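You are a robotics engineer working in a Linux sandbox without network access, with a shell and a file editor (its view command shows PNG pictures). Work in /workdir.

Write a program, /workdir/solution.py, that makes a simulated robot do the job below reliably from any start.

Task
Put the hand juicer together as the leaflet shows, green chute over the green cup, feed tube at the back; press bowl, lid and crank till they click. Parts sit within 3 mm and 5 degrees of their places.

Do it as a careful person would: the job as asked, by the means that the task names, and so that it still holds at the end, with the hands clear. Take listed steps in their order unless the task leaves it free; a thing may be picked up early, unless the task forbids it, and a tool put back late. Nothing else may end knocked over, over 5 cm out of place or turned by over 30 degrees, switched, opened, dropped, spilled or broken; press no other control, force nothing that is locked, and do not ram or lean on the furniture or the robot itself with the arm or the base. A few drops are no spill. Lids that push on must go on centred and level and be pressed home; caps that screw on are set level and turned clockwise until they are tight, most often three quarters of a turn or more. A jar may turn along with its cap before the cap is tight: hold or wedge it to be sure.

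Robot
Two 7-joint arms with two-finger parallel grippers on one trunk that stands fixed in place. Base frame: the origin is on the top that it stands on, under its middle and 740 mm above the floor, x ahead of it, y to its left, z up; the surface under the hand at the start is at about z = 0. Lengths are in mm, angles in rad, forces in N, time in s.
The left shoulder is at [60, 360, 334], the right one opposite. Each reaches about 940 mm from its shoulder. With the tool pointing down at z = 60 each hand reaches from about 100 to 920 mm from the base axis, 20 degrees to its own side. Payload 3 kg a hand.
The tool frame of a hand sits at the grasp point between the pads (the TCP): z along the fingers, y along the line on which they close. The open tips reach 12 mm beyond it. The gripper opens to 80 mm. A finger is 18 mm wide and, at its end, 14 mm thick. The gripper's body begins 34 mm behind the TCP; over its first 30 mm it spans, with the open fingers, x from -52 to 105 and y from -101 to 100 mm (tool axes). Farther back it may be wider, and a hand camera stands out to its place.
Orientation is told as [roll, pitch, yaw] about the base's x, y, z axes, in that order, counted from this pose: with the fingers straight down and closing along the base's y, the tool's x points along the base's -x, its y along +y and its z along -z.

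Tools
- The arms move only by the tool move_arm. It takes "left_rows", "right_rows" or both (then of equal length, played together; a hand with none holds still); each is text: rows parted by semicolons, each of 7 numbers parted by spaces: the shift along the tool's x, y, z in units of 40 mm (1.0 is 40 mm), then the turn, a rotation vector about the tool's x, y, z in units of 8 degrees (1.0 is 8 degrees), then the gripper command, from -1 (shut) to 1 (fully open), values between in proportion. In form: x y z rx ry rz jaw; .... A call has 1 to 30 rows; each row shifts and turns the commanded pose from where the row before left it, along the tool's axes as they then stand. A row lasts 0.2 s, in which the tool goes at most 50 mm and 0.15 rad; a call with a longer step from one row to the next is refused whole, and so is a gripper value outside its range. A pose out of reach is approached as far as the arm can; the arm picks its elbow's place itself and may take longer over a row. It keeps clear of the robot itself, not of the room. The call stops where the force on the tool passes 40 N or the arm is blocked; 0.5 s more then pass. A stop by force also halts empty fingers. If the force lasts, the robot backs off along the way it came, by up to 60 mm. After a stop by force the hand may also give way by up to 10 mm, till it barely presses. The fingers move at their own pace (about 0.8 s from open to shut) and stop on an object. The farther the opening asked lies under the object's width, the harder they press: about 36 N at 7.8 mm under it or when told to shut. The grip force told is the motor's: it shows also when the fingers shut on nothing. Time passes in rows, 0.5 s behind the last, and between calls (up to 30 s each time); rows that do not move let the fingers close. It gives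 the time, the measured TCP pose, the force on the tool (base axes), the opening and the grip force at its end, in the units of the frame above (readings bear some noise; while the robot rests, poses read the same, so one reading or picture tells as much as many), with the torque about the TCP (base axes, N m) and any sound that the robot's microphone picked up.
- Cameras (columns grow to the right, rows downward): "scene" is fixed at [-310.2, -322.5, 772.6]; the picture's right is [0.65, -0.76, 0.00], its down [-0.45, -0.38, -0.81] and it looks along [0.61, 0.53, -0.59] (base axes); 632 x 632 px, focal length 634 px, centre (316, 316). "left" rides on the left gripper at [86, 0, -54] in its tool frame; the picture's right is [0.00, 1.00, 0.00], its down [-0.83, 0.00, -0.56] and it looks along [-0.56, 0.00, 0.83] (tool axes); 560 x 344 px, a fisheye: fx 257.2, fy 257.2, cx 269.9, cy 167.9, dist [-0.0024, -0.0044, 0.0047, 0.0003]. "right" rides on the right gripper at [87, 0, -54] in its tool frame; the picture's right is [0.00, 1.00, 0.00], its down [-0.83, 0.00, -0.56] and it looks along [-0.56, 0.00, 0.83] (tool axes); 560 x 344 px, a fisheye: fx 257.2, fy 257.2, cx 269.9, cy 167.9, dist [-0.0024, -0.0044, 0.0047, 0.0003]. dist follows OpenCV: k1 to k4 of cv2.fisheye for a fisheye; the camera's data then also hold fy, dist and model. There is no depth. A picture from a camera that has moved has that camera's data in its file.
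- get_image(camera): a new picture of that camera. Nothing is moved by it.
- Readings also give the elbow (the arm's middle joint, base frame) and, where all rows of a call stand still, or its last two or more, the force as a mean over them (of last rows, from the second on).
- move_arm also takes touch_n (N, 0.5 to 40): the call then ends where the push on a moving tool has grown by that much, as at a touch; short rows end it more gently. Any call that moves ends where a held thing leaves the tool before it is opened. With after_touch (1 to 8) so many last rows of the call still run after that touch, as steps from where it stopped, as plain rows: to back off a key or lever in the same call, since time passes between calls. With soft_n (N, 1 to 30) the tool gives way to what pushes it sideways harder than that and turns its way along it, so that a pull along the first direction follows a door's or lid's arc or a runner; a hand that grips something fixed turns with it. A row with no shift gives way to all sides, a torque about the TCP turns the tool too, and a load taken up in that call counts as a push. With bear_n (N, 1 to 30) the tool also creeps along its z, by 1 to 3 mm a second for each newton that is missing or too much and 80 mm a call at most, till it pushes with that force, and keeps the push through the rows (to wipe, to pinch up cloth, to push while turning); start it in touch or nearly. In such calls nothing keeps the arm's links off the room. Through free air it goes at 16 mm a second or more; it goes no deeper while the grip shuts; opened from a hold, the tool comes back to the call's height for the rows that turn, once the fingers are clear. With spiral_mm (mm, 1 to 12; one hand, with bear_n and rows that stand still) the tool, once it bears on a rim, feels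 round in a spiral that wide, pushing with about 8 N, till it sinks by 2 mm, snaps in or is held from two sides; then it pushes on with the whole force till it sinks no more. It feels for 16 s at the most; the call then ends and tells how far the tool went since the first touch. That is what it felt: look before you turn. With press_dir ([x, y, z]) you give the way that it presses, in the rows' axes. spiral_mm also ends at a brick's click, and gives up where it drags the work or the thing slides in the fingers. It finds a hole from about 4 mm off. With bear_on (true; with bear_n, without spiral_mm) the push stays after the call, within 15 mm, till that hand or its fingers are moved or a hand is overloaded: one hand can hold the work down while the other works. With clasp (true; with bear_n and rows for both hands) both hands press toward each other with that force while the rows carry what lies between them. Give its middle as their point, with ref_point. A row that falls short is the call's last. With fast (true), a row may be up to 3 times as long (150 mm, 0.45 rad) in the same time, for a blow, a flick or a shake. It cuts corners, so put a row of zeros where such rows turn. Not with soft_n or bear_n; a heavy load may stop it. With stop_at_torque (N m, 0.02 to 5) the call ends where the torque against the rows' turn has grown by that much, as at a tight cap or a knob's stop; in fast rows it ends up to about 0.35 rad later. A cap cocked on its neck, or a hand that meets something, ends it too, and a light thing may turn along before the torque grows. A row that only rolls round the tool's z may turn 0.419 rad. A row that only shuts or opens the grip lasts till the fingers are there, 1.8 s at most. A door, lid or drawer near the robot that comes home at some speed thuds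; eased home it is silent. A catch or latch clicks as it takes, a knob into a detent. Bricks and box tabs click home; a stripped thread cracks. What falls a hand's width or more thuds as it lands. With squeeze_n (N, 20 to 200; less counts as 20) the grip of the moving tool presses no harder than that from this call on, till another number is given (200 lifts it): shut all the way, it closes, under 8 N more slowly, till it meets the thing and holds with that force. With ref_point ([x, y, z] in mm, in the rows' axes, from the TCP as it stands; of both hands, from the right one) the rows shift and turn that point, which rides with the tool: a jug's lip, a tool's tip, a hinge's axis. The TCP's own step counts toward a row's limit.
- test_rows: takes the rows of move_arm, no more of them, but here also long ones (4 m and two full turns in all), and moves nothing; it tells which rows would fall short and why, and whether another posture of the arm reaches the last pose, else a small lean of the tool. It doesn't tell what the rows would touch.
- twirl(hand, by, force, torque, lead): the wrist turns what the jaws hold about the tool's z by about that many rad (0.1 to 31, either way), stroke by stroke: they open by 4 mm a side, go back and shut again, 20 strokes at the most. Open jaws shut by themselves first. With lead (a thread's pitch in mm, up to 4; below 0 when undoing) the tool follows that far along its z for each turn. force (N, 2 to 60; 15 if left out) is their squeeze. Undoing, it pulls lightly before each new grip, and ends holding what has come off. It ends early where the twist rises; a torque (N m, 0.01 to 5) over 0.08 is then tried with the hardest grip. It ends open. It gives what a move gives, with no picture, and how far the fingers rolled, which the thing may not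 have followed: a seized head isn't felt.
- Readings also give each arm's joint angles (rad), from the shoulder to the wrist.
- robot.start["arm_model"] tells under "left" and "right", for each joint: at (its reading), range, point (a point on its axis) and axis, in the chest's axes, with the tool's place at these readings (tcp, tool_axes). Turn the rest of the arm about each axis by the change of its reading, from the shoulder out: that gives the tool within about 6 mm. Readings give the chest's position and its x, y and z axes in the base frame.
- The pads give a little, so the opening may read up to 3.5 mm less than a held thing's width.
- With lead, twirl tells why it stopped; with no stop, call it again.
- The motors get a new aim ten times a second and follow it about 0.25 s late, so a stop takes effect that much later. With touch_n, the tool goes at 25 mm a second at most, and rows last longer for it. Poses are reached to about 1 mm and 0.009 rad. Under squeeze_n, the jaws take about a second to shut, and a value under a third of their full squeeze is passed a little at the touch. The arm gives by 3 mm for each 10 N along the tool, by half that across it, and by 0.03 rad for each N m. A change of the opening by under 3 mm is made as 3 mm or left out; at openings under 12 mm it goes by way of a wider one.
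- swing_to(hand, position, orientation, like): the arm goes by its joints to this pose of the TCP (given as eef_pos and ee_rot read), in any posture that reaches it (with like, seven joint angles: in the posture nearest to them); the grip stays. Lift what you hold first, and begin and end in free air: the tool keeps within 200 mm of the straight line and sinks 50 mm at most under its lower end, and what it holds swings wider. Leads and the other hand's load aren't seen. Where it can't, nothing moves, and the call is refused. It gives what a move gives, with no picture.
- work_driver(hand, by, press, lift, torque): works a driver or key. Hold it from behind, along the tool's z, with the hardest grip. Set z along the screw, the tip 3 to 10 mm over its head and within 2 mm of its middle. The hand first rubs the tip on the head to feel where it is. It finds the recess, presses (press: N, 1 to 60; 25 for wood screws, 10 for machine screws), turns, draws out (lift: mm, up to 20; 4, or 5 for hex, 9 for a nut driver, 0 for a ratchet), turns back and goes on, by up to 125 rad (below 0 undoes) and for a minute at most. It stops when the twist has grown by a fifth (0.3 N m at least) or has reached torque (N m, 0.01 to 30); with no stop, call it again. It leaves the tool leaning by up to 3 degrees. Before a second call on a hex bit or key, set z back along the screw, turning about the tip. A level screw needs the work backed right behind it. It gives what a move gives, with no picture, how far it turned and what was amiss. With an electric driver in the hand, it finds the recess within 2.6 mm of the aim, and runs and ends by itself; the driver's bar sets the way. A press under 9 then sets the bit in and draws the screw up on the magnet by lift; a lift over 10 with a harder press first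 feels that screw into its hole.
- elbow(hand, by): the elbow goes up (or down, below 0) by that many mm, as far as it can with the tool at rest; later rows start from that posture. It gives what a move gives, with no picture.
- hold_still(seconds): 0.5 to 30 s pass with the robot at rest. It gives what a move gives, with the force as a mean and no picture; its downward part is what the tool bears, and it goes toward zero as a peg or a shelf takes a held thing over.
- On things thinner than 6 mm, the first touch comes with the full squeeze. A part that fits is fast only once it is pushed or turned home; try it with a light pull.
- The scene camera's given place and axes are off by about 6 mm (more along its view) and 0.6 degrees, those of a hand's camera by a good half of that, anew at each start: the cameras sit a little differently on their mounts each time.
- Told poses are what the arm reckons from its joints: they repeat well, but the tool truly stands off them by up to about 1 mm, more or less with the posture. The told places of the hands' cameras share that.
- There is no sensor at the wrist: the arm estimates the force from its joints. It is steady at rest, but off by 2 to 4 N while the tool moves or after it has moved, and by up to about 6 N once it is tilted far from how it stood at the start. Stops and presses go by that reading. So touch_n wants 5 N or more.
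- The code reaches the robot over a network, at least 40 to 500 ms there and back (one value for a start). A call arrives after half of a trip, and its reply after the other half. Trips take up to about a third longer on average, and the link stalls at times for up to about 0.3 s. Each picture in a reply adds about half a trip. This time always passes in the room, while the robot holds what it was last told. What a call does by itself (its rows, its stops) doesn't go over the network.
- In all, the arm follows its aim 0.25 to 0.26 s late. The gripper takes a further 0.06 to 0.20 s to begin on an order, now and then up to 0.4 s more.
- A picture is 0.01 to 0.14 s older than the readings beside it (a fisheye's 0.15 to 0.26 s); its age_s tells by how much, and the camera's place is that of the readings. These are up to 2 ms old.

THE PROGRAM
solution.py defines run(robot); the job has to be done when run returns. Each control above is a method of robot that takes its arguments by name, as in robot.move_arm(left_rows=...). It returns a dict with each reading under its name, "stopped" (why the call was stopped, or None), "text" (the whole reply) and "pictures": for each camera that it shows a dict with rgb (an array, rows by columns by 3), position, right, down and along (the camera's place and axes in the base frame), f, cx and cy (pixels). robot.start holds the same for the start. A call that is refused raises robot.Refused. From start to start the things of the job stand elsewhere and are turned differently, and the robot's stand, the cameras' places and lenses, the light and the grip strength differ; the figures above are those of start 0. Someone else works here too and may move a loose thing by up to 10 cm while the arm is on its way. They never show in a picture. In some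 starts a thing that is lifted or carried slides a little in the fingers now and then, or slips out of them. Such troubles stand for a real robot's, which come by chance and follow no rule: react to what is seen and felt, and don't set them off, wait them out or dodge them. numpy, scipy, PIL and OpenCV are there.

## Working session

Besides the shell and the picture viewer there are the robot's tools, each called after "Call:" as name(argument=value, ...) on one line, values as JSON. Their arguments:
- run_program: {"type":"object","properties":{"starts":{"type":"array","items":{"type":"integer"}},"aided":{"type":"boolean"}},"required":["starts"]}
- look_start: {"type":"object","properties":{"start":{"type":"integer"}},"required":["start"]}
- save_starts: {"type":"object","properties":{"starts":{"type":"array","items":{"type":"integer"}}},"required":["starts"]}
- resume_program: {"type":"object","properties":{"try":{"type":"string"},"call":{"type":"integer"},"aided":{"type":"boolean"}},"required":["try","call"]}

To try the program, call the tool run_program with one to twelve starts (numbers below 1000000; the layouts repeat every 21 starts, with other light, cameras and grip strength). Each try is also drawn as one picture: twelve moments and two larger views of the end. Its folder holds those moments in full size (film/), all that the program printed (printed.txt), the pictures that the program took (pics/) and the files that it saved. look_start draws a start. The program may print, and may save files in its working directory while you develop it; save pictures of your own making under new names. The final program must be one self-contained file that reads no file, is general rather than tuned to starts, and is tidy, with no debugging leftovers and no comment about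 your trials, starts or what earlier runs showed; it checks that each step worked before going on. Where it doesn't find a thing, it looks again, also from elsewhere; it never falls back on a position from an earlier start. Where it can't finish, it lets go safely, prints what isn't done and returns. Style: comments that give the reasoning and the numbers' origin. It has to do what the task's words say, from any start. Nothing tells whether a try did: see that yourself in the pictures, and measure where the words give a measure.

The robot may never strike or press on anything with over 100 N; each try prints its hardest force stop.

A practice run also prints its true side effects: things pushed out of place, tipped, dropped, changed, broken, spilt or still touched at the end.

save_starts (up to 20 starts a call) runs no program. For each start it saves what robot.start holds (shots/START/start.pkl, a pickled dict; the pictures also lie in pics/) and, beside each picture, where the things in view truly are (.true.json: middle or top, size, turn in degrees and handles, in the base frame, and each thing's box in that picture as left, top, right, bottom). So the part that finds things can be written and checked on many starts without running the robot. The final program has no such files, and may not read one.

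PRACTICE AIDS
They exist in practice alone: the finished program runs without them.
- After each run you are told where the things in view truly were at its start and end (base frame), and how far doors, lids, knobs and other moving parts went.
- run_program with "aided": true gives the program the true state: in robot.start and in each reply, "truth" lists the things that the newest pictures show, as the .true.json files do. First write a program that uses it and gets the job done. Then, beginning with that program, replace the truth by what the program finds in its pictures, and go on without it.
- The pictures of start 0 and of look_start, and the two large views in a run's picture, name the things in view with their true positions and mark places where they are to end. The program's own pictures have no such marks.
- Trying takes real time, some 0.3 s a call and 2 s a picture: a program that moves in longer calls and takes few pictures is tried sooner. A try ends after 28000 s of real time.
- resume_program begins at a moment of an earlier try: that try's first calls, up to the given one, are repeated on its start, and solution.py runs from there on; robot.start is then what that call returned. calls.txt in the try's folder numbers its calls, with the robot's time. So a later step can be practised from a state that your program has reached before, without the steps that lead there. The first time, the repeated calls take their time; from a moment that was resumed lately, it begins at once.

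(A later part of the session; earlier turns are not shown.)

View /workdir/tmp/o.png

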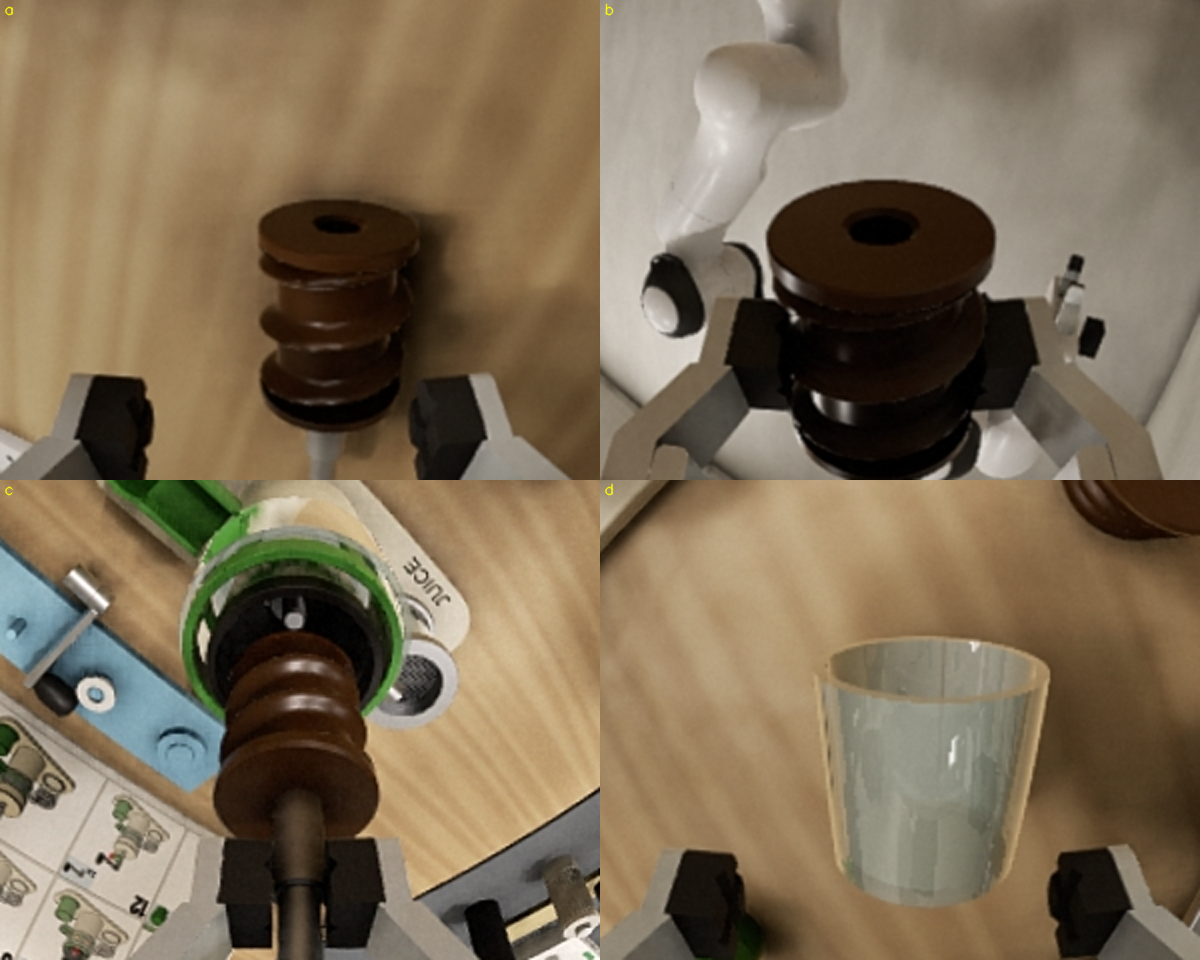

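```bash
cd /workdir && wc -l src/* && cat src/a_head* src/b_shapes* src/c_models*
```

```text
   120 src/a_head.py
   218 src/b_shapes.py
    73 src/c_models.py
   291 src/d_view.py
   169 src/e_find.py
   195 src/f_arm.py
   162 src/g_room.py
   277 src/h_plan.py
   660 src/i_job.py
  2165 total
"""Puts the hand juicer together in the leaflet's order.

Every part is a small model of tubes and boxes. The models' edges are fitted to the hand cameras'
pictures, which gives the parts' poses on the table, in the fingers and on the juicer, and corrects
the cameras' mounts. Each part is then taken with a grasp that is clear of its surroundings at both
ends, lowered by feel, and checked in a picture before the next one is fetched.

Lengths are in mm, angles in rad, forces in N. A pose is a 4 x 4 matrix.
"""
import contextlib
import copy
import itertools
from functools import cache, cached_property

import cv2
import numpy as np
from scipy import ndimage
from scipy.spatial import ConvexHull, KDTree
from scipy.spatial.transform import Rotation

UP = np.array([0.0, 0.0, 1.0])
HANDS = ("left", "right")


# ---------------------------------------------------------------------------------------------
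# Poses

def pose(place=(0, 0, 0), turn=(0, 0, 0)):
    """A pose from a place and a rotation vector."""
    result = np.eye(4)
    result[:3, :3] = cv2.Rodrigues(np.array(turn, float))[0]
    result[:3, 3] = place
    return result


def yawed(angle, place=(0, 0, 0)):
    return pose(place, (0, 0, angle))


def poses(places, turns):
    """The same for many places and rotation vectors."""
    result = np.tile(np.eye(4), (len(turns), 1, 1))
    result[:, :3, :3] = Rotation.from_rotvec(turns).as_matrix()
    result[:, :3, 3] = places
    return result


def about(point, turns):
    """Many turns about a point."""
    return poses(point, turns) @ pose(-np.asarray(point))


def inverse(frame):
    return np.linalg.inv(frame)


def apply(frame, points):
    """Points given in a frame (or in each of many frames), told in that frame's parent."""
    turned = np.asarray(points, float) @ np.swapaxes(frame[..., :3, :3], -1, -2)
    return turned + (frame[:3, 3] if frame.ndim == 2 else frame[..., None, :3, 3])


def shifted(frame, by):
    """The same pose moved along the base's axes."""
    result = frame.copy()
    result[..., :3, 3] += by
    return result


def drawn_back(tool, by):
    """A tool pose moved back along its own fingers."""
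    return tool @ pose(-by * UP)


def rotvec(frame):
    return Rotation.from_matrix(frame[..., :3, :3]).as_rotvec()


def yaw_of(frame):
    return np.arctan2(frame[1, 0] - frame[0, 1], frame[0, 0] + frame[1, 1])


def tilt_of(frame):
    return np.arccos(np.clip(frame[..., 2, 2], -1, 1))


def wrap(angle):
    return (angle + np.pi) % (2 * np.pi) - np.pi


def length(vectors):
    return np.sqrt(np.einsum("...i,...i", vectors, vectors))


def unit(vectors):
    return vectors / (length(vectors)[..., None] + 1e-9)


def heading(angle):
    return np.stack([np.cos(angle), np.sin(angle), np.zeros_like(angle, float)], -1)


def spread(low, high, step):
    """Evenly spaced values from low to high, no farther apart than step."""
    return np.linspace(low, high, int(np.ceil(abs(high - low) / step)) + 1)


def lattice(*axes):
    return np.stack(np.meshgrid(*axes, indexing="ij"), -1).reshape(-1, len(axes))


# The tool with its fingers straight down, closing along the base's y.
FINGERS_DOWN = pose(turn=(0, np.pi, 0))


def tool_at(place, yaw, pitch=0.0):
    """A tool pose. Its camera is behind it, seen along yaw, and a positive pitch lifts the camera."""
    return yawed(yaw, place) @ pose(turn=(0, pitch, 0)) @ FINGERS_DOWN


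# ---------------------------------------------------------------------------------------------
# Shapes

# Edges are sampled this far apart: about 4 px at the nearest that the hand cameras get.
EDGE_STEP = 1.6
# Solids are shrunk by this much when sight lines are tested, so that they don't hide their own edges.
SKIN = 0.25
# So many edge points are enough to pick a shape out of a picture.
SKETCH_POINTS = 90


def slab(start, way, low, high):
    """The stretch of the lines start + t * way, t in 0..1, that lies between low and high."""
    way = np.where(np.abs(way) < 1e-9, 1e-9, way)
    first, second = (low - start) / way, (high - start) / way
    return np.maximum(np.minimum(first, second), 0), np.minimum(np.maximum(first, second), 1)


class Tube:
    """A cylinder or cone about its frame's z, hollow if bore (the inner radius) is given."""

    def __init__(self, colour, radius, foot, top, bore=0.0, top_radius=None, frame=None):
        self.colour, self.foot, self.top, self.bore = colour, foot, top, bore
        self.radii = np.array([radius, top_radius or radius], float)
        self.frame = np.eye(4) if frame is None else frame

    def circles(self):
        """(radius, height, side of the wall, side of the end face) of each circular edge."""
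        outer = [(self.radii[0], self.foot, 1, -1), (self.radii[1], self.top, 1, 1)]
        inner = [(self.bore, self.foot, -1, -1), (self.bore, self.top, -1, 1)]
        return outer + (inner if self.bore else [])

    def edges(self):
        """Points, tangents and the normals of the two faces that meet there."""
        for radius, height, wall, end in self.circles():
            out = heading(spread(0, 2 * np.pi, min(EDGE_STEP / radius, 0.4))[1:])
            yield radius * out + height * UP, np.cross(UP, out), wall * out, end * UP + 0 * out

    def flanks(self, eye):
        """Points and tangents of the two lines along which the wall turns away from the eye."""
        heights = spread(self.foot, self.top, EDGE_STEP)[1:-1]
        slope = (self.radii[1] - self.radii[0]) / (self.top - self.foot)
        share = (self.radii[0] + slope * (eye[2] - self.foot)) / (np.hypot(eye[0], eye[1]) + 1e-9)
        if abs(share) < 1:
            radii = self.radii[0] + slope * (heights - self.foot)
            for side in (-1, 1):
                out = heading(np.arctan2(eye[1], eye[0]) + side * np.arccos(share))
                points = radii[:, None] * out + heights[:, None] * UP
                yield points, unit(UP + slope * out) + 0 * points

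    def spine(self):
        """Points along the axis, each twice: with the radius there, and with its negative."""
        heights = spread(self.foot, self.top, EDGE_STEP)[1:-1]
        radii = np.interp(heights, (self.foot, self.top), self.radii)
        return [(*apply(self.frame, height * UP), *self.frame[:3, 2], side * radius)
                for side in (-1, 1) for height, radius in zip(heights, radii)]

    def blocks(self, points, eye, skin):
        """Which of the sight lines from the points to the eye pass through this solid."""
        way = eye - points
        enter, leave = slab(points[:, 2], way[:, 2], self.foot + skin, self.top - skin)
        flat, along = points[:, :2], way[:, :2]
        nearest = np.clip(-(flat * along).sum(1) / ((along ** 2).sum(1) + 1e-9), enter, leave)
        steps = np.stack([enter, nearest, leave])
        radii = length(flat + steps[..., None] * along)
        walls = np.interp(points[:, 2] + steps * way[:, 2], (self.foot, self.top), self.radii)
        return (enter < leave) & (radii < walls - skin).any(0) & (radii.max(0) > self.bore + skin * np.sign(self.bore))

    def surface(self, step):
        """Points and normals on the wall and the end faces."""
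        rings = [(np.interp(z, (self.foot, self.top), self.radii), z, 1, 0)
                 for z in spread(self.foot, self.top, step / 2)[1::2]]
        for radius, height, end in ((self.radii[0], self.foot, -1), (self.radii[1], self.top, 1)):
            rings += [(r, height, 0, end) for r in spread(self.bore, radius, step / 2)[1::2]]
        for radius, height, wall, end in rings:
            out = heading(spread(0, 2 * np.pi, min(step / radius, 1.0))[1:])
            yield radius * out + height * UP, wall * out + end * UP


class Box:
    def __init__(self, colour, xs, ys, zs, frame=None):
        self.colour = colour
        self.limits = np.array([xs, ys, zs], float)
        self.frame = np.eye(4) if frame is None else frame

    def edges(self):
        axes = np.eye(3)
        for along, sides in itertools.product(range(3), itertools.product((0, 1), repeat=2)):
            others = [(along + 1) % 3, (along + 2) % 3]
            points = spread(*self.limits[along], EDGE_STEP)[1:-1, None] * axes[along]
            points[:, others] = self.limits[others, sides]
            normals = [(2 * side - 1) * axes[other] + 0 * points for other, side in zip(others, sides)]
            yield points, axes[along] + 0 * points, *normals

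    def flanks(self, eye):
        return ()

    def spine(self):
        return ()

    def blocks(self, points, eye, skin):
        enter, leave = slab(points, eye - points, self.limits[:, 0] + skin, self.limits[:, 1] - skin)
        return enter.max(1) < leave.min(1)

    def surface(self, step):
        for axis, side in itertools.product(range(3), (0, 1)):
            points = lattice(*[[limits[side]] if k == axis else spread(*limits, step / 2)[1::2]
                               for k, limits in enumerate(self.limits)])
            yield points, (2 * side - 1) * np.eye(3)[axis] + 0 * points


class Shape:
    """A rigid thing made of solids."""

    def __init__(self, *solids):
        self.solids = solids
        self.inverses = [inverse(solid.frame) for solid in solids]
        self.sharp = [np.vstack(column) for column in zip(*map(self.open_edges, solids))]
        patches = [(apply(solid.frame, points), normals @ solid.frame[:3, :3].T, [solid.colour] * len(points))
                   for solid in solids for points, normals in solid.surface(6)]
        self.skin, self.normals, self.colours = (np.concatenate(column) for column in zip(*patches))
        self.points = np.vstack([self.skin, self.sharp[0][::3]])
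        self.low, self.high = self.points.min(0), self.points.max(0)
        self.middle = (self.low + self.high) / 2
        self.reach = length(self.points - self.middle).max()
        spine = np.array([row for solid in solids for row in solid.spine()], np.float32).reshape(-1, 7)
        stride = (len(self.sharp[0]) + len(spine)) // SKETCH_POINTS + 1
        self.sparse = [np.float32(column[::stride]) for column in self.sharp]
        self.spine = spine[stride // 2::stride]
        # Each colour gets as many samples, however small its patch: the green chute tells the bowl best.
        random, palette = np.random.default_rng(0), np.unique(self.colours)
        self.swatches = np.concatenate([random.choice(np.flatnonzero(self.colours == colour), 24) for colour in palette])

    @cached_property
    def floors(self):
        """The planes that the shape can lie on: their outward normals, and how high its weight then is."""
        planes = ConvexHull(self.points).equations
        return planes[:, :3], -planes[:, :3] @ self.skin.mean(0) - planes[:, 3]

    def floor_near(self, down, angle):
        """The plane that the shape would tip onto within some angle, if there is one."""
        normals, heights = self.floors
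        near = normals @ down > np.cos(angle)
        return normals[near][heights[near].argmin()] if near.any() else None

    def cloud(self, step):
        """Points all over the shape, no farther apart than step."""
        faces = [apply(solid.frame, points) for solid in self.solids for points, _ in solid.surface(step)]
        return np.vstack([*faces, self.sharp[0][::int(step / EDGE_STEP)]])

    def open_edges(self, solid):
        """A solid's edges, but for the seams where another one of its colour carries a face on."""
        points, *vectors = (np.vstack(column) for column in zip(*solid.edges()))
        points = apply(solid.frame, points)
        tangents, first, second = (vector @ solid.frame[:3, :3].T for vector in vectors)

        def buried(offset):
            places = points + 0.3 * offset
            return np.any([other.blocks(apply(into, places), apply(into, places + 0.001), 0)
                           for other, into in zip(self.solids, self.inverses) if other.colour == solid.colour], 0)

        seam = (buried(first - 0.35 * second) | buried(second - 0.35 * first)) & ~buried(first + second)
        return [column[~seam] for column in (points, tangents, first, second)]

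    def hides(self, points, eye, skin=SKIN):
        """Which points (in this shape's frame) it hides from the eye. Clear plastic hides too, since
        it bends what is seen through it."""
        hidden = np.zeros(len(points), bool)
        for solid, into in zip(self.solids, self.inverses):
            hidden |= solid.blocks(apply(into, points), apply(into, eye), skin)
        return hidden

    def outline(self, eye):
        """Points and tangents of the edges that show from the eye, and which lie against the background."""
        points, tangents, first, second = self.sharp
        sight = eye - points
        facing = ((first * sight).sum(1) > 0).astype(int) + ((second * sight).sum(1) > 0)
        pieces = [(points[facing > 0], tangents[facing > 0], facing[facing > 0] == 1)]
        for solid, into in zip(self.solids, self.inverses):
            for line, along in solid.flanks(apply(into, eye)):
                pieces.append((apply(solid.frame, line), along @ solid.frame[:3, :3].T, np.ones(len(line), bool)))
        points, tangents, against = (np.concatenate(column) for column in zip(*pieces))
        shows = ~self.hides(points, eye)
        return points[shows], tangents[shows], against[shows]

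    def sketch(self, eyes):
        """A thinned outline from each of many eyes, blind to what hides what: points, tangents, weights."""
        points, tangents, first, second = self.sparse
        facing = sum((eyes @ normals.T > (normals * points).sum(1)).astype(int) for normals in (first, second))
        centres, axes, radii = self.spine[:, :3], self.spine[:, 3:6], self.spine[:, 6:]
        sideways = np.cross(axes, unit(eyes[:, None] - centres))
        return (np.hstack([np.broadcast_to(points, (len(eyes), *points.shape)), centres + radii * unit(sideways)]),
                np.vstack([tangents, axes]), np.hstack([np.float32([0, 1, 0.6])[facing], length(sideways)]))


def joined(members):
    """One shape of many, each given with its pose."""
    solids = []
    for shape, frame in members:
        for solid in map(copy.copy, shape.solids):
            solid.frame = frame @ solid.frame
            solids.append(solid)
    return Shape(*solids)


class Wire:
    """Broken lines that always show as edges."""

    def __init__(self, *lines):
        stretches = [(start, end - start) for line in np.array(lines) for start, end in zip(line, line[1:])]
        shares = np.linspace(0.1, 0.9, 12)[:, None]
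        self.points = np.vstack([start + shares * way for start, way in stretches])
        self.tangents = np.vstack([unit(way) + 0 * shares for _, way in stretches])

    def outline(self, eye):
        return self.points, self.tangents, np.ones(len(self.points), bool)


# ---------------------------------------------------------------------------------------------
# The juicer

# All sizes are measured on the parts. Each frame lies at the middle of the part's foot, and on the
# finished juicer all are turned like the stand's: x toward PULP, y toward the back.
CUP_REACH = 86.0
TUBE_OFFSET = 27.3
KNOB_REACH = 76.5


def cup(colour):
    return Shape(Tube(colour, 24.2, 0, 51.8, bore=24.0, top_radius=27.1), Tube(colour, 24.4, 0, 3))


COLUMN = [Tube("cream", 40.2, 12, 79.7, top_radius=36.1), Tube("cream", 36.1, 79.7, 82, top_radius=34.7),
          Tube("steel", 11, 82, 96.2), Tube("steel", 11, 96.2, 98, top_radius=9.5),
          Tube("steel", 5, 98, 114.7), Tube("steel", 5, 114.7, 116, top_radius=3.5)]
PLATE = [Box("cream", (-97.7, 97.7), (-52, 52), (0, 12)), Box("cream", (-125, 125), (-24.7, 24.7), (0, 12)),
         *[Tube("cream", 27.3, 0, 12, frame=pose((x, y, 0))) for x in (-97.7, 97.7) for y in (-24.7, 24.7)],
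         Tube("green", 31, 12, 12.5, bore=25.5, frame=pose((CUP_REACH, 0, 0))),
         Tube("steel", 31, 12, 12.5, bore=25.5, frame=pose((-CUP_REACH, 0, 0)))]
BOWL = [Tube("clear", 42, 0, 46.3, bore=39), Tube("clear", 40, 0, 3.7, bore=11.6)]
OUTLETS = [Box("green", (41.8, 73.9), (-13, 13), (1.5, 5.2)), Box("green", (41.8, 73.9), (10.2, 13), (1.5, 16.1)),
           Box("green", (41.8, 73.9), (-13, -10.2), (1.5, 16.1)),
           Tube("steel", 5.3, 42, 69.8, frame=pose((0, 0, 7.5), (0, -np.pi / 2, 0)))]
LID = [Tube("cream", 45.7, 0, 31.9, bore=42.5), Tube("cream", 43, 28, 31.9, bore=6.3)]
KNOB = [Tube("black", radius, foot, top, top_radius=top_radius, frame=pose((KNOB_REACH, 0, 0)))
        for radius, foot, top, top_radius in ((7.8, 29.2, 43, 11), (11, 43, 55.2, 11), (11, 55.2, 63, 7))]

SHAPES = {
    "stand": Shape(*PLATE, *COLUMN),
    "clear cup": cup("clear"),
    "green cup": cup("green"),
    "sieve": Shape(Tube("chrome", 28.5, 10.2, 17.7, bore=19.7), Tube("chrome", 21, 0, 10.2, bore=19.7),
                   Tube("chrome", 20, 0, 4)),
    "ring": Shape(Tube("orange", 23.8, 0, 3.8, bore=11.6)),
    "bowl": Shape(*BOWL, *OUTLETS),
    # The cage's six thin bars are left out, so that its turn needn't be known.
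    "cage": Shape(Tube("green", 37.8, 0, 7.1, bore=34.1), Tube("green", 37.8, 40.7, 52, bore=34.1)),
    "strainer": Shape(Tube("black", 29, 51.8, 61.2, bore=25.5), Tube("mesh", 25.3, 0, 51.8, top_radius=27.5)),
    "auger": Shape(Tube("brown", 19.3, 0, 48.7, top_radius=19.5), Tube("steel", 6, 48.7, 74.3),
                   Tube("steel", 4, 74.3, 94.5)),
    "washer": Shape(Tube("white", 14, 0, 4.3, bore=6.6)),
    "lid": Shape(*LID, Tube("cream", 18.5, 31.9, 51.4, bore=15.4, frame=pose((0, TUBE_OFFSET, 0)))),
    "pusher": Shape(Tube("green", 18.3, 18, 30), Tube("green", 18.3, 30, 32.1, top_radius=16.5),
                    Tube("green", 14.4, 1.4, 18)),
    "crank": Shape(Tube("steel", 7.3, 0, 30.9), Box("steel", (0, 83.5), (-6, 6), (24, 29.2)), *KNOB),
}
# The things that aren't round, each with a round piece by which it is first spotted.
CORES = {"stand": Shape(*COLUMN), "bowl": Shape(*BOWL), "lid": Shape(*LID), "crank": Shape(*KNOB)}

# Middle and spread of each colour, as logarithms of brightness, red / green and blue / green.
TONES = {
    "black": ((3.8, 0.1, -0.17), (0.8, 0.2, 0.3)), "brown": ((4.0, 0.34, -0.43), (0.7, 0.18, 0.3)),
    "clear": ((4.95, 0.07, -0.2), (0.4, 0.13, 0.18)), "cream": ((5.25, 0.04, -0.12), (0.35, 0.1, 0.14)),
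    "green": ((4.3, -0.38, -0.7), (0.9, 0.27, 0.36)), "orange": ((4.75, 0.57, -0.84), (0.55, 0.24, 0.34)),
    "steel": ((4.9, 0.05, -0.12), (0.8, 0.15, 0.2)), "mesh": ((3.5, 0.17, -0.26), (0.9, 0.18, 0.25)),
    "white": ((5.3, -0.03, -0.02), (0.35, 0.1, 0.12)), "chrome": ((5.0, 0.0, -0.04), (0.8, 0.08, 0.12)),
    "blue": ((5.0, -0.3, 0.08), (0.6, 0.1, 0.12)),
}

# Where the parts' feet end up in the stand's frame, in the leaflet's order.
SEATS = {
    "clear cup": (-CUP_REACH, 0, 12), "green cup": (CUP_REACH, 0, 12), "sieve": (-CUP_REACH, 0, 54),
    "ring": (0, 0, 82), "bowl": (0, 0, 86), "cage": (0, 0, 90), "strainer": (0, 0, 90), "auger": (0, 0, 98),
    "washer": (0, 0, 148), "lid": (0, 0, 126), "pusher": (0, TUBE_OFFSET, 160), "crank": (0, 0, 174),
}
# Till they are pressed, these rest so much higher.
PROUD = {"bowl": 1.3, "lid": 2.2, "crank": 1.7}
# These have no guide that centres them.
UNGUIDED = ("clear cup", "green cup", "sieve")
```

```bash
cd /workdir && cat src/d_view*
```

```text
def finger_boxes(width):
    """Both fingers at an opening, in the tool's frame: pad and tip, slanted shank, and root."""
    spans = [((0, 14), (-6, 12)), ((6, 21), (-20, -6)), ((4, 26), (-36, -20))]
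    return [Box("hand", (-9, 9), sorted(side * (width / 2 + np.array(ys))), zs)
            for side in (-1, 1) for ys, zs in spans]


# The corners of a black pad as its hand's camera sees them, counted from the pad's face.
PAD_CORNERS = [(-7.7, 0.3, -6.5), (-7.7, 7.75, -6.5), (9.9, 8.9, -5.8), (9.9, 8.85, 8.0), (9.9, 1.3, 8.0)]
# The gripper's body, which widens away from the fingers, the box on its back and the camera on its stalk.
BODY_BOXES = [Box("hand", (-20, 20), (-101, 101), (-55, -34)), Box("hand", (-31, 31), (-104, 104), (-105, -55)),
              Box("hand", (-54, -20), (-18, 18), (-88, -48)), Box("hand", (72, 106), (-14, 14), (-78, -42)),
              Box("hand", (25, 80), (-6, 6), (-90, -62))]


# ---------------------------------------------------------------------------------------------
# Pictures

# Brightness and two colour differences: clear plastic differs from the wood mostly in colour.
OPPONENT = np.array([[1 / 3, 1 / 3, 1 / 3], [0.7, -0.7, 0], [0.45, 0.45, -0.9]], np.float32)
# Beyond this many px from the middle the fisheye's picture fades to black.
LENS_RADIUS = 268
# The slope (share of the brightness per px) at which an edge counts half; the grain gives a third of it.
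HALF_EDGE = 0.02


def sample(image, pixels):
    """Bilinear samples of an image at pixel places of any shape."""
    flat = pixels.reshape(-1, 2).astype(np.float32)
    rows = np.resize(flat, (len(flat) // 1024 + 1, 1024, 2))
    values = cv2.remap(image, rows, None, cv2.INTER_LINEAR)
    return values.reshape(-1, *image.shape[2:])[:len(flat)].reshape(*pixels.shape[:-1], *image.shape[2:])


class Mount:
    """Where a hand's camera sits: as told, and the correction that its own pictures call for."""

    def __init__(self):
        self.readings = []
        self.fix = np.eye(4)

    def learn(self, tool, camera):
        self.readings.append(inverse(tool) @ camera)
        mean = np.mean(self.readings, 0)
        self.told = pose(mean[:3, 3], rotvec(mean))

    def calibrate(self, views):
        """Moves the camera till the finger pads lie where they show, in views with one opening.
        Returns whether the pads were found."""
        # The brightest of all pictures wipes out the room and leaves the black pads.
        merged = View({**views[0].picture, "rgb": np.max([view.rgb for view in views], 0)}, self, 0)
        merged.hand = []
        half = np.mean([view.width for view in views]) / 2
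        pads = Wire(*[[(x, side * (half + y), z) for x, y, z in PAD_CORNERS] for side in (-1, 1)])
        fit = Fit([merged], pads, np.eye(4), [3, 3, 4, 0.004, 0.004, 0.005], self.told @ self.fix, carried=True)
        if fit.score > 0.55:
            self.fix = inverse(self.told) @ inverse(fit.frame) @ self.told @ self.fix
        return fit.score > 0.55


class View:
    """One picture of a hand's camera, with the geometry to look things up in it."""

    def __init__(self, picture, mount, width):
        self.picture, self.rgb = picture, picture["rgb"]
        self.mount, self.width = mount, width
        axes = np.array([picture["right"], picture["down"], picture["along"]]).T
        self.told = pose(picture["position"], Rotation.from_matrix(axes).as_rotvec())
        self.focal, self.centre = float(picture["f"]), np.array([picture["cx"], picture["cy"]], np.float32)
        self.lens = [*map(float, picture["dist"][::-1]), 1.0]
        self.hand = finger_boxes(width) + BODY_BOXES[:2]
        # The shape and pose of what the hand holds, once they are known.
        self.load = []
        self.smooth = cv2.GaussianBlur(self.rgb.astype(np.float32), (0, 0), 0.7)

    @cached_property
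    def slopes(self):
        """Slopes count relative to the brightness round about, so that edges in shadow count as much."""
        level = cv2.GaussianBlur(self.smooth.mean(2), (0, 0), 5)[..., None] + 40
        return [np.gradient(self.smooth @ OPPONENT.T, axis=axis) / level for axis in (1, 0)]

    @cached_property
    def grain(self):
        """The edges' directions as doubled angles, so that those of a texture cancel out. They are
        blurred over about 2 mm on the table, half the step of a search."""
        by_x, by_y = self.slopes
        doubled = np.dstack([(by_y ** 2 - by_x ** 2).sum(2), -2 * (by_x * by_y).sum(2)])
        doubled /= (by_x ** 2 + by_y ** 2).sum(2, keepdims=True) + HALF_EDGE ** 2
        return cv2.GaussianBlur(doubled, (0, 0), 1.6 * self.focal / max(self.told[2, 3], 200))

    @cached_property
    def tones(self):
        # 8 is added since the grain would rule the colour of what is nearly black.
        red, green, blue = np.moveaxis(self.smooth + 8, 2, 0)
        return np.log(np.dstack([(red + green + blue) / 3, red / green, blue / green]))

    def share_of(self, colour):
        """The share of the picture that has one of the TONES."""
        middle, width = TONES[colour]
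        return (length((self.tones - middle) / width) < 2).mean()

    @property
    def camera(self):
        return self.told @ self.mount.fix

    @property
    def tool(self):
        """The tool's pose. The camera's told pose is free of the noise that the tool's reading bears."""
        return self.told @ inverse(self.mount.told)

    def project(self, points):
        into = inverse(self.camera).astype(np.float32)
        local = np.asarray(points, np.float32) @ into[:3, :3].T + into[:3, 3]
        off_axis = np.hypot(local[..., 0], local[..., 1]) + 1e-6
        angle = np.arctan2(off_axis, local[..., 2])
        bent = self.focal * angle * np.polyval(np.float32(self.lens), angle * angle)
        return self.centre + local[..., :2] * (bent / off_axis)[..., None]

    def rays(self, pixels):
        offset = (pixels - self.centre) / self.focal
        angle = bent = length(offset)
        for _ in range(3):
            angle = bent / np.polyval(self.lens, angle * angle)
        local = np.concatenate([unit(offset) * np.sin(angle)[..., None], np.cos(angle)[..., None]], -1)
        return local @ self.camera[:3, :3].T

    def frames(self, pixels, border=3):
        """Which pixel places lie in the lit part of the picture."""
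        size = np.array(self.rgb.shape[1::-1])
        inside = ((pixels > border) & (pixels < size - 1 - border)).all(-1)
        return inside & (length(pixels - size / 2) < LENS_RADIUS)

    def behind_hand(self, points, margin):
        into = inverse(self.tool)
        points, eye = apply(into, points), apply(into, self.camera[:3, 3])
        return sum((box.blocks(points, eye, -margin) for box in self.hand), np.zeros(len(points))) > 0

    def shows(self, points, others=()):
        """Which points are in the picture and hidden neither by the hand nor by the other things."""
        shown = self.frames(self.project(points)) & ~self.behind_hand(points, 1.5)
        eye = self.camera[:3, 3]
        for shape, frame in [*others, *self.load]:
            if shown.any():
                into = inverse(frame)
                local, local_eye = apply(into, points[shown]), apply(into, eye)
                if length(np.cross(unit(local - local_eye), shape.middle - local_eye)).min() < shape.reach:
                    shown[shown] = ~shape.hides(local, local_eye)
        return shown


# ---------------------------------------------------------------------------------------------
# Fitting shapes to pictures

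# A shape's edges err together (light, rounded corners), so this many samples count as one measurement.
SAMPLES_PER_MEASURE = 6


class Trace:
    """A shape's visible edges in one view, and how edge-like the picture is along each one's normal."""

    def __init__(self, view, shape, frame, reach, others=()):
        eye = view.camera[:3, 3]
        points, tangents, against = shape.outline(apply(inverse(frame), eye))
        points, tangents = apply(frame, points), tangents @ frame[:3, :3].T
        self.whole = len(points)
        shown = view.shows(points, others)
        self.points, tangents, self.against = points[shown], tangents[shown], against[shown]
        self.pixels = view.project(self.points)
        along = view.project(self.points + tangents) - self.pixels
        self.weights = np.minimum(length(along) * EDGE_STEP / 3, 1) * np.where(self.against, 1, 0.6)
        along = unit(along)
        self.normals = along[:, ::-1] * (1, -1)
        # px along the normal for each mm that a point moves in space
        across = unit(np.cross(self.points - eye, tangents))
        self.levers = across * ((view.project(self.points + across) - self.pixels) * self.normals).sum(1)[:, None]
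        self.offsets = spread(-reach, reach, 0.5)
        places = self.pixels[:, None] + self.offsets[:, None] * self.normals[:, None]
        by_x, by_y = (sample(slope, places) for slope in view.slopes)
        crossing, running = (length(by_x * way[:, None, :1] + by_y * way[:, None, 1:])
                             for way in (self.normals, along))
        self.slope = crossing
        self.strength = crossing ** 2 / (crossing ** 2 + 4 * running ** 2 + HALF_EDGE ** 2)

    def peaks(self):
        """Where along the normals the edges lie (px, between samples), and how strong they are."""
        before, here, after = self.slope[:, :-2], self.slope[:, 1:-1], self.slope[:, 2:]
        is_peak = (here > before) & (here >= after)
        between = 0.25 * (after - before) / np.where(is_peak, 2 * here - before - after, 1)
        return self.offsets[1:-1] + between * is_peak, self.strength[:, 1:-1] * is_peak

    def ridges(self, blur):
        """The peaks as a profile again, each spread over about blur px."""
        places, strengths = self.peaks()
        best = np.zeros_like(self.slope)
        span = int(4 * blur) + 1
        padded_places, padded = (np.pad(a, ((0, 0), (span + 1, span + 1))) for a in (places, strengths))
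        for start in range(2 * span + 1):
            window = slice(start, start + best.shape[1])
            bell = np.exp(-0.5 * ((padded_places[:, window] - self.offsets) / blur) ** 2)
            best = np.maximum(best, padded[:, window] * bell)
        return best

    def pull(self, moved, blur):
        """For edges moved by so many px: where the picture wants them, and how firmly (0 to 1)."""
        places, strengths = self.peaks()
        votes = strengths * np.exp(-0.5 * ((places - moved[:, None]) / blur) ** 2)
        total = votes.sum(1) + 1e-9
        return (votes * places).sum(1) / total, total / (total + 0.25)

    def by_motion(self, frame):
        """px for each mm and rad that the thing moves along and about the axes of frame."""
        arms = np.cross(self.points - frame[:3, 3], self.levers)
        return np.hstack([self.levers @ frame[:3, :3], arms @ frame[:3, :3]])

    def support(self):
        return (self.weights * self.ridges(0.9)[:, len(self.offsets) // 2]).sum()


def settle(traces, jacobians, errors, sigmas, blurs):
    """The step of the unknowns that brings the traced edges onto the pictures' edges, and its
    covariance. errors tells how far the unknowns already are from what is expected of them."""
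    step = np.zeros(len(sigmas))
    for blur in blurs:
        normal, right = np.diag(sigmas ** -2.0), -errors / sigmas ** 2
        for trace, jacobian in zip(traces, jacobians):
            wanted, firmness = trace.pull(jacobian @ step, blur)
            weighted = jacobian.T * (trace.weights * firmness / (SAMPLES_PER_MEASURE * 0.5 ** 2))
            normal += weighted @ jacobian
            right += weighted @ wanted
        step = np.linalg.solve(normal, right)
    return step, np.linalg.inv(normal)


def moved_by(frame, axes, step):
    """frame after a step (shift and turn) along and about the given axes."""
    return axes @ pose(step[:3], step[3:]) @ inverse(axes) @ frame


class Fit:
    """The pose of a shape that suits some views best, near an expected pose.

    sigmas are the doubts about that pose along and about the given axes (by default its own).
    With carried, the poses are in the tool's frame. score is the share of the visible edges that the
    pictures bear out, last_score the same for the last picture alone, and shown the share of the edges
    that the best view has sight of."""

    def __init__(self, views, shape, frame, sigmas, axes=None, others=(), carried=False):
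        sigmas = np.array(sigmas, float)
        axes = frame if axes is None else axes
        bases = [view.tool if carried else np.eye(4) for view in views]

        def trace_all(step, reach):
            placed = moved_by(frame, axes, step)
            pivot = shifted(axes, axes[:3, :3] @ step[:3])
            traces = [Trace(view, shape, base @ placed, reach, others) for view, base in zip(views, bases)]
            return traces, [trace.by_motion(base @ pivot) for trace, base in zip(traces, bases)]

        step = self.search(trace_all, sigmas)
        for blurs in ((1.5, 1.2, 1.0, 1.0), (1.0, 0.8, 0.7, 0.7)):
            more, self.covariance = settle(*trace_all(step, 4), step, sigmas, blurs)
            step = step + more
        traces = trace_all(step, 3)[0]
        self.step, self.frame = step, moved_by(frame, axes, step)
        self.shown = max(len(trace.points) / max(trace.whole, 1) for trace in traces)
        supports, weights = np.transpose([(trace.support(), trace.weights.sum()) for trace in traces])
        self.score, self.last_score = supports.sum() / max(weights.sum(), 20), supports[-1] / max(weights[-1], 20)

    @staticmethod
    def search(trace_all, sigmas):
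        """The best of many random steps, drawn ever closer round the best ones so far. Plain descent
        would catch on the wrong edge of a thin wall."""
        traces, jacobians = trace_all(np.zeros(6), 1)
        jacobian = np.vstack(jacobians)
        if not len(jacobian):
            return np.zeros(6)
        reach = np.clip(np.ceil(2.5 * np.percentile(length(jacobian * sigmas), 80)), 4, 40)
        traces = trace_all(np.zeros(6), reach)[0]
        weights = np.concatenate([trace.weights for trace in traces])
        some = slice(None, None, len(weights) // 400 + 1)
        ridges = np.vstack([trace.ridges(1.1) for trace in traces])[some] * weights[some, None]
        ridges[:, [0, -1]] = 0
        random = np.random.default_rng(0)
        best = np.zeros((1, 6))
        for scale in (1.3, 0.5, 0.25, 0.12, 0.06):
            steps = np.vstack([best, random.choice(best, 1200) + random.normal(size=(1200, 6)) * sigmas * scale])
            columns = np.clip(np.rint(2 * (steps @ jacobian[some].T + reach)), 0, ridges.shape[1] - 1).astype(int)
            scores = ridges[np.arange(len(ridges)), columns].sum(1) / weights[some].sum()
            best = steps[np.argsort(0.002 * ((steps / sigmas) ** 2).sum(1) - scores)[:12]]
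        return best[0]
```

```bash
cd /workdir && cat src/e_find*
```

```text
# ---------------------------------------------------------------------------------------------
# Finding things

# These look much the same upside down.
TURNABLE = ("clear cup", "green cup", "sieve", "cage", "strainer", "pusher")


def average(views, shape, frames, judge, mind_hand=True):
    """For many poses of a shape: the mean of judge's verdicts over the views that show it, the near
    ones counting most. Where no view shows it well, the mean fades to nothing."""
    middles = apply(frames, [shape.middle])[:, 0]
    totals, weights = np.zeros(len(frames)), np.full(len(frames), 0.15)
    for view in views:
        eye = view.camera[:3, 3]
        nearness = np.minimum(400 / length(middles - eye), 1) ** 3
        shown = np.flatnonzero((nearness > 0.25) & view.frames(view.project(middles), 10))
        if mind_hand:
            shown = shown[~view.behind_hand(middles[shown], 2)]
        for batch in np.array_split(shown, len(shown) // 2000 + 1):
            if len(batch):
                turns, places = np.float32(frames[batch, :3, :3]), np.float32(frames[batch, None, :3, 3])
                eyes = np.float32((eye - places) @ turns)[:, 0]
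                totals[batch] += nearness[batch] * judge(view, shape, turns.transpose(0, 2, 1), places, eyes)
        weights[shown] += nearness[shown]
    return totals / weights


def by_colour(view, shape, turns, places, eyes):
    """The share of the shape's near side that has its colour in the picture."""
    points, normals = np.float32(shape.skin[shape.swatches]), np.float32(shape.normals[shape.swatches])
    middle, width = np.float32([TONES[colour] for colour in shape.colours[shape.swatches]]).transpose(1, 0, 2)
    tones = sample(view.tones, view.project(points @ turns + places))
    facing = np.maximum(unit(eyes) @ normals.T, 0) + 0.01
    return (facing * np.exp(-0.25 * length((tones - middle) / width) ** 2)).sum(1) / facing.sum(1)


def by_edges(view, shape, turns, places, eyes):
    """How well the picture's edges run along the shape's outline."""
    points, tangents, weights = shape.sketch(eyes)
    points = points @ turns + places
    pixels = view.project(points)
    x, y = np.moveaxis(view.project(points + tangents @ turns) - pixels, 2, 0)
    grain = sample(view.grain, pixels)
    along = (grain[..., 0] * (x * x - y * y) + grain[..., 1] * 2 * x * y) / (x * x + y * y + 1e-6)
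    return (weights * along).sum(1) / weights.sum(1)


def likeness(views, shape, frames):
    return average(views, shape, frames, by_edges) * average(views, shape, frames, by_colour)


def distinct(places, scores, count, apart):
    """The indices of the best places among many, such that they lie well apart."""
    order, chosen = np.argsort(-scores), []
    while len(order) and len(chosen) < count:
        chosen.append(order[0])
        order = order[length(places[order] - places[order[0]]) > apart]
    return chosen


def settled(shape, frame):
    """The nearby pose in which a thing lies on a level top, and on the table if it is close to that. None
    if there is no such pose."""
    if (floor := shape.floor_near(-frame[2, :3], 0.25)) is None:
        return None
    frame = about(apply(frame, shape.middle), [np.cross(UP, frame[:3, :3] @ floor)])[0] @ frame
    lowest = apply(frame, shape.points)[:, 2].min()
    return shifted(frame, -lowest * UP * (lowest < 6))


def flipped(shape, frame):
    return frame @ about(shape.middle, [(np.pi, 0, 0)])[0]


@cache
def rests(name, tumbled):
    """The ways in which a thing may rest with its core's middle over the origin, but for turns about
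    the core's axis."""
    shape, core = SHAPES[name], CORES.get(name, SHAPES[name])
    # Each is a tilt and that middle's height. The ring and the washer lie on pads of the draining board,
    # and the crank may stand on its peg there, or lean on the board, or lie with its knob on it.
    stances = [(0, core.middle[2]), *{"ring": [(0, 20)], "washer": [(0, 20)],
                                      "crank": [(0, 32), (0, 58), (np.pi / 2, 23)]}.get(name, ())]
    for normal in shape.floors[0] if tumbled and name not in ("ring", "washer") else ():
        floor = shape.floor_near(normal, 0.5)
        tilt, height = np.arccos(-floor[2]), (shape.points @ floor).max() - core.middle @ floor
        if floor @ normal > 0.999 and all(abs(tilt - other) > 0.25 or abs(height - level) > 6 for other, level in stances):
            stances.append((tilt, height))
    return np.array([yawed(yaw, height * UP) @ pose(turn=(tilt, 0, 0)) @ pose(-core.middle) for tilt, height in stances
                     for yaw in (spread(0, 2 * np.pi, 0.53)[1:] if np.sin(tilt) > 0.1 else [0])])


def restings(name, place):
    """Poses in which a thing may be put down at a place."""
    shape = SHAPES[name]
    frames = [np.eye(4)]
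    if name == "crank":
        frames = [settled(shape, pose(turn=(side * np.pi / 2, 0, 0))) for side in (1, -1)] + frames
    return [yawed(yaw, place) @ shifted(frame, -apply(frame, shape.middle) * (1, 1, 0))
            for frame in frames for yaw in (spread(0, 2 * np.pi, np.pi / 4)[1:] if name in CORES else [0])]


def refined(views, name, frames, tumbled):
    """The likeliest pose of a thing near any of the given ones, by random steps from the best so far."""
    shape, core = SHAPES[name], CORES.get(name, SHAPES[name])
    doubts = [2, 2, 3, 0.12, 0.12, 0.12] if tumbled else [1.5, 1.5, 0, 0, 0, 0.04]
    random = np.random.default_rng(0)
    for scale in (1, 1, 0.6, 0.3, 0):
        sunk = apply(frames, shape.points[::8])[..., 2].min(1) < -6
        frames = frames[np.argsort(sunk - likeness(views, shape, frames))[:40]]
        steps = random.normal(size=(600, 6)) * doubts * scale
        more = shifted(random.choice(frames, 600) @ about(core.middle, steps[:, 3:]), steps[:, :3])
        frames = np.vstack([frames, more])
    return frames[0]


def candidates(views, name, places, tumbled=False, weigh=lambda points: 1):
    """The likeliest poses of a thing that rests at one of the places. weigh tells how likely these are."""
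    shape, core, ways = SHAPES[name], CORES.get(name, SHAPES[name]), rests(name, tumbled)
    # The colour is cheap to judge and little changed by a turn, so it thins out the places first.
    by_height = {round(apply(way, core.middle)[2] / 8): way for way in ways}.values()
    colours = np.max([average(views, core, shifted(np.tile(way, (len(places), 1, 1)), places), by_colour)
                      for way in by_height], 0)
    places = places[np.argsort(-colours * weigh(places))[:min((colours > 0.3).sum(), 40000 // len(ways))]]
    if not len(places):
        return []
    frames = shifted(np.tile(ways, (len(places), 1, 1, 1)), places[:, None]).reshape(-1, 4, 4)
    chosen = distinct(apply(frames, [core.middle])[:, 0], likeness(views, core, frames) * weigh(frames[:, :3, 3]), 6, 15)
    if core is shape and not tumbled:
        return list(frames[chosen])
    spins = about(core.middle, spread(0, 2 * np.pi, 0.07 if name in CORES else 7)[1:, None] * UP)
    return [refined(views, name, shifted((ways[:, None] @ spins).reshape(-1, 4, 4), places[index // len(ways)]), tumbled)
            for index in chosen]


def showing(views, shape, frame, count):
    """The nearest views among those that show a thing."""
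    middle = apply(frame, [shape.middle])
    views = [view for view in views if view.shows(middle)[0]]
    return sorted(views, key=lambda view: length(view.camera[:3, 3] - middle[0]))[:count]


def sighting(views, name, frame, doubt=2.0, others=(), tumbled=False):
    """A resting thing fitted near a pose (doubt: how near, in mm), with merit telling how surely it is that."""
    shape = SHAPES[name]

    def fit_near(frame, tilt):
        # A round thing's turn about its own axis can't be told.
        turn = 0.05 if name in CORES or abs(frame[2, 2]) < 0.99 else 1e-4
        rise = 0.7 if tilt < 0.01 and apply(frame, shape.points)[:, 2].min() < 6 else 2.5
        return Fit(views, shape, frame, [doubt, doubt, rise, tilt, tilt, turn], pose(apply(frame, shape.middle)), others)

    def best_near(frame):
        fit = free = fit_near(frame, 0.06 if tumbled else 0.004)
        # A picture from above hardly shows a slope, so the thing is taken to lie flat if that suits as well.
        for rest in (settled(shape, near) for near in (frame, free.frame) if tumbled):
            if rest is not None and (flat := fit_near(rest, 0.004)).score > fit.score - 0.05 * (fit is free):
                fit = flat
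        return fit

    fit = best_near(frame)
    if tumbled and name in TURNABLE and (other := best_near(flipped(shape, fit.frame))).score > fit.score + 0.02:
        fit = other
    # A few edges of a thing that is mostly hidden fit almost anywhere.
    colour = average(views, shape, fit.frame[None], by_colour, mind_hand=False)[0]
    fit.merit = fit.score * min(fit.shown / 0.7, 1) * colour
    return fit
```

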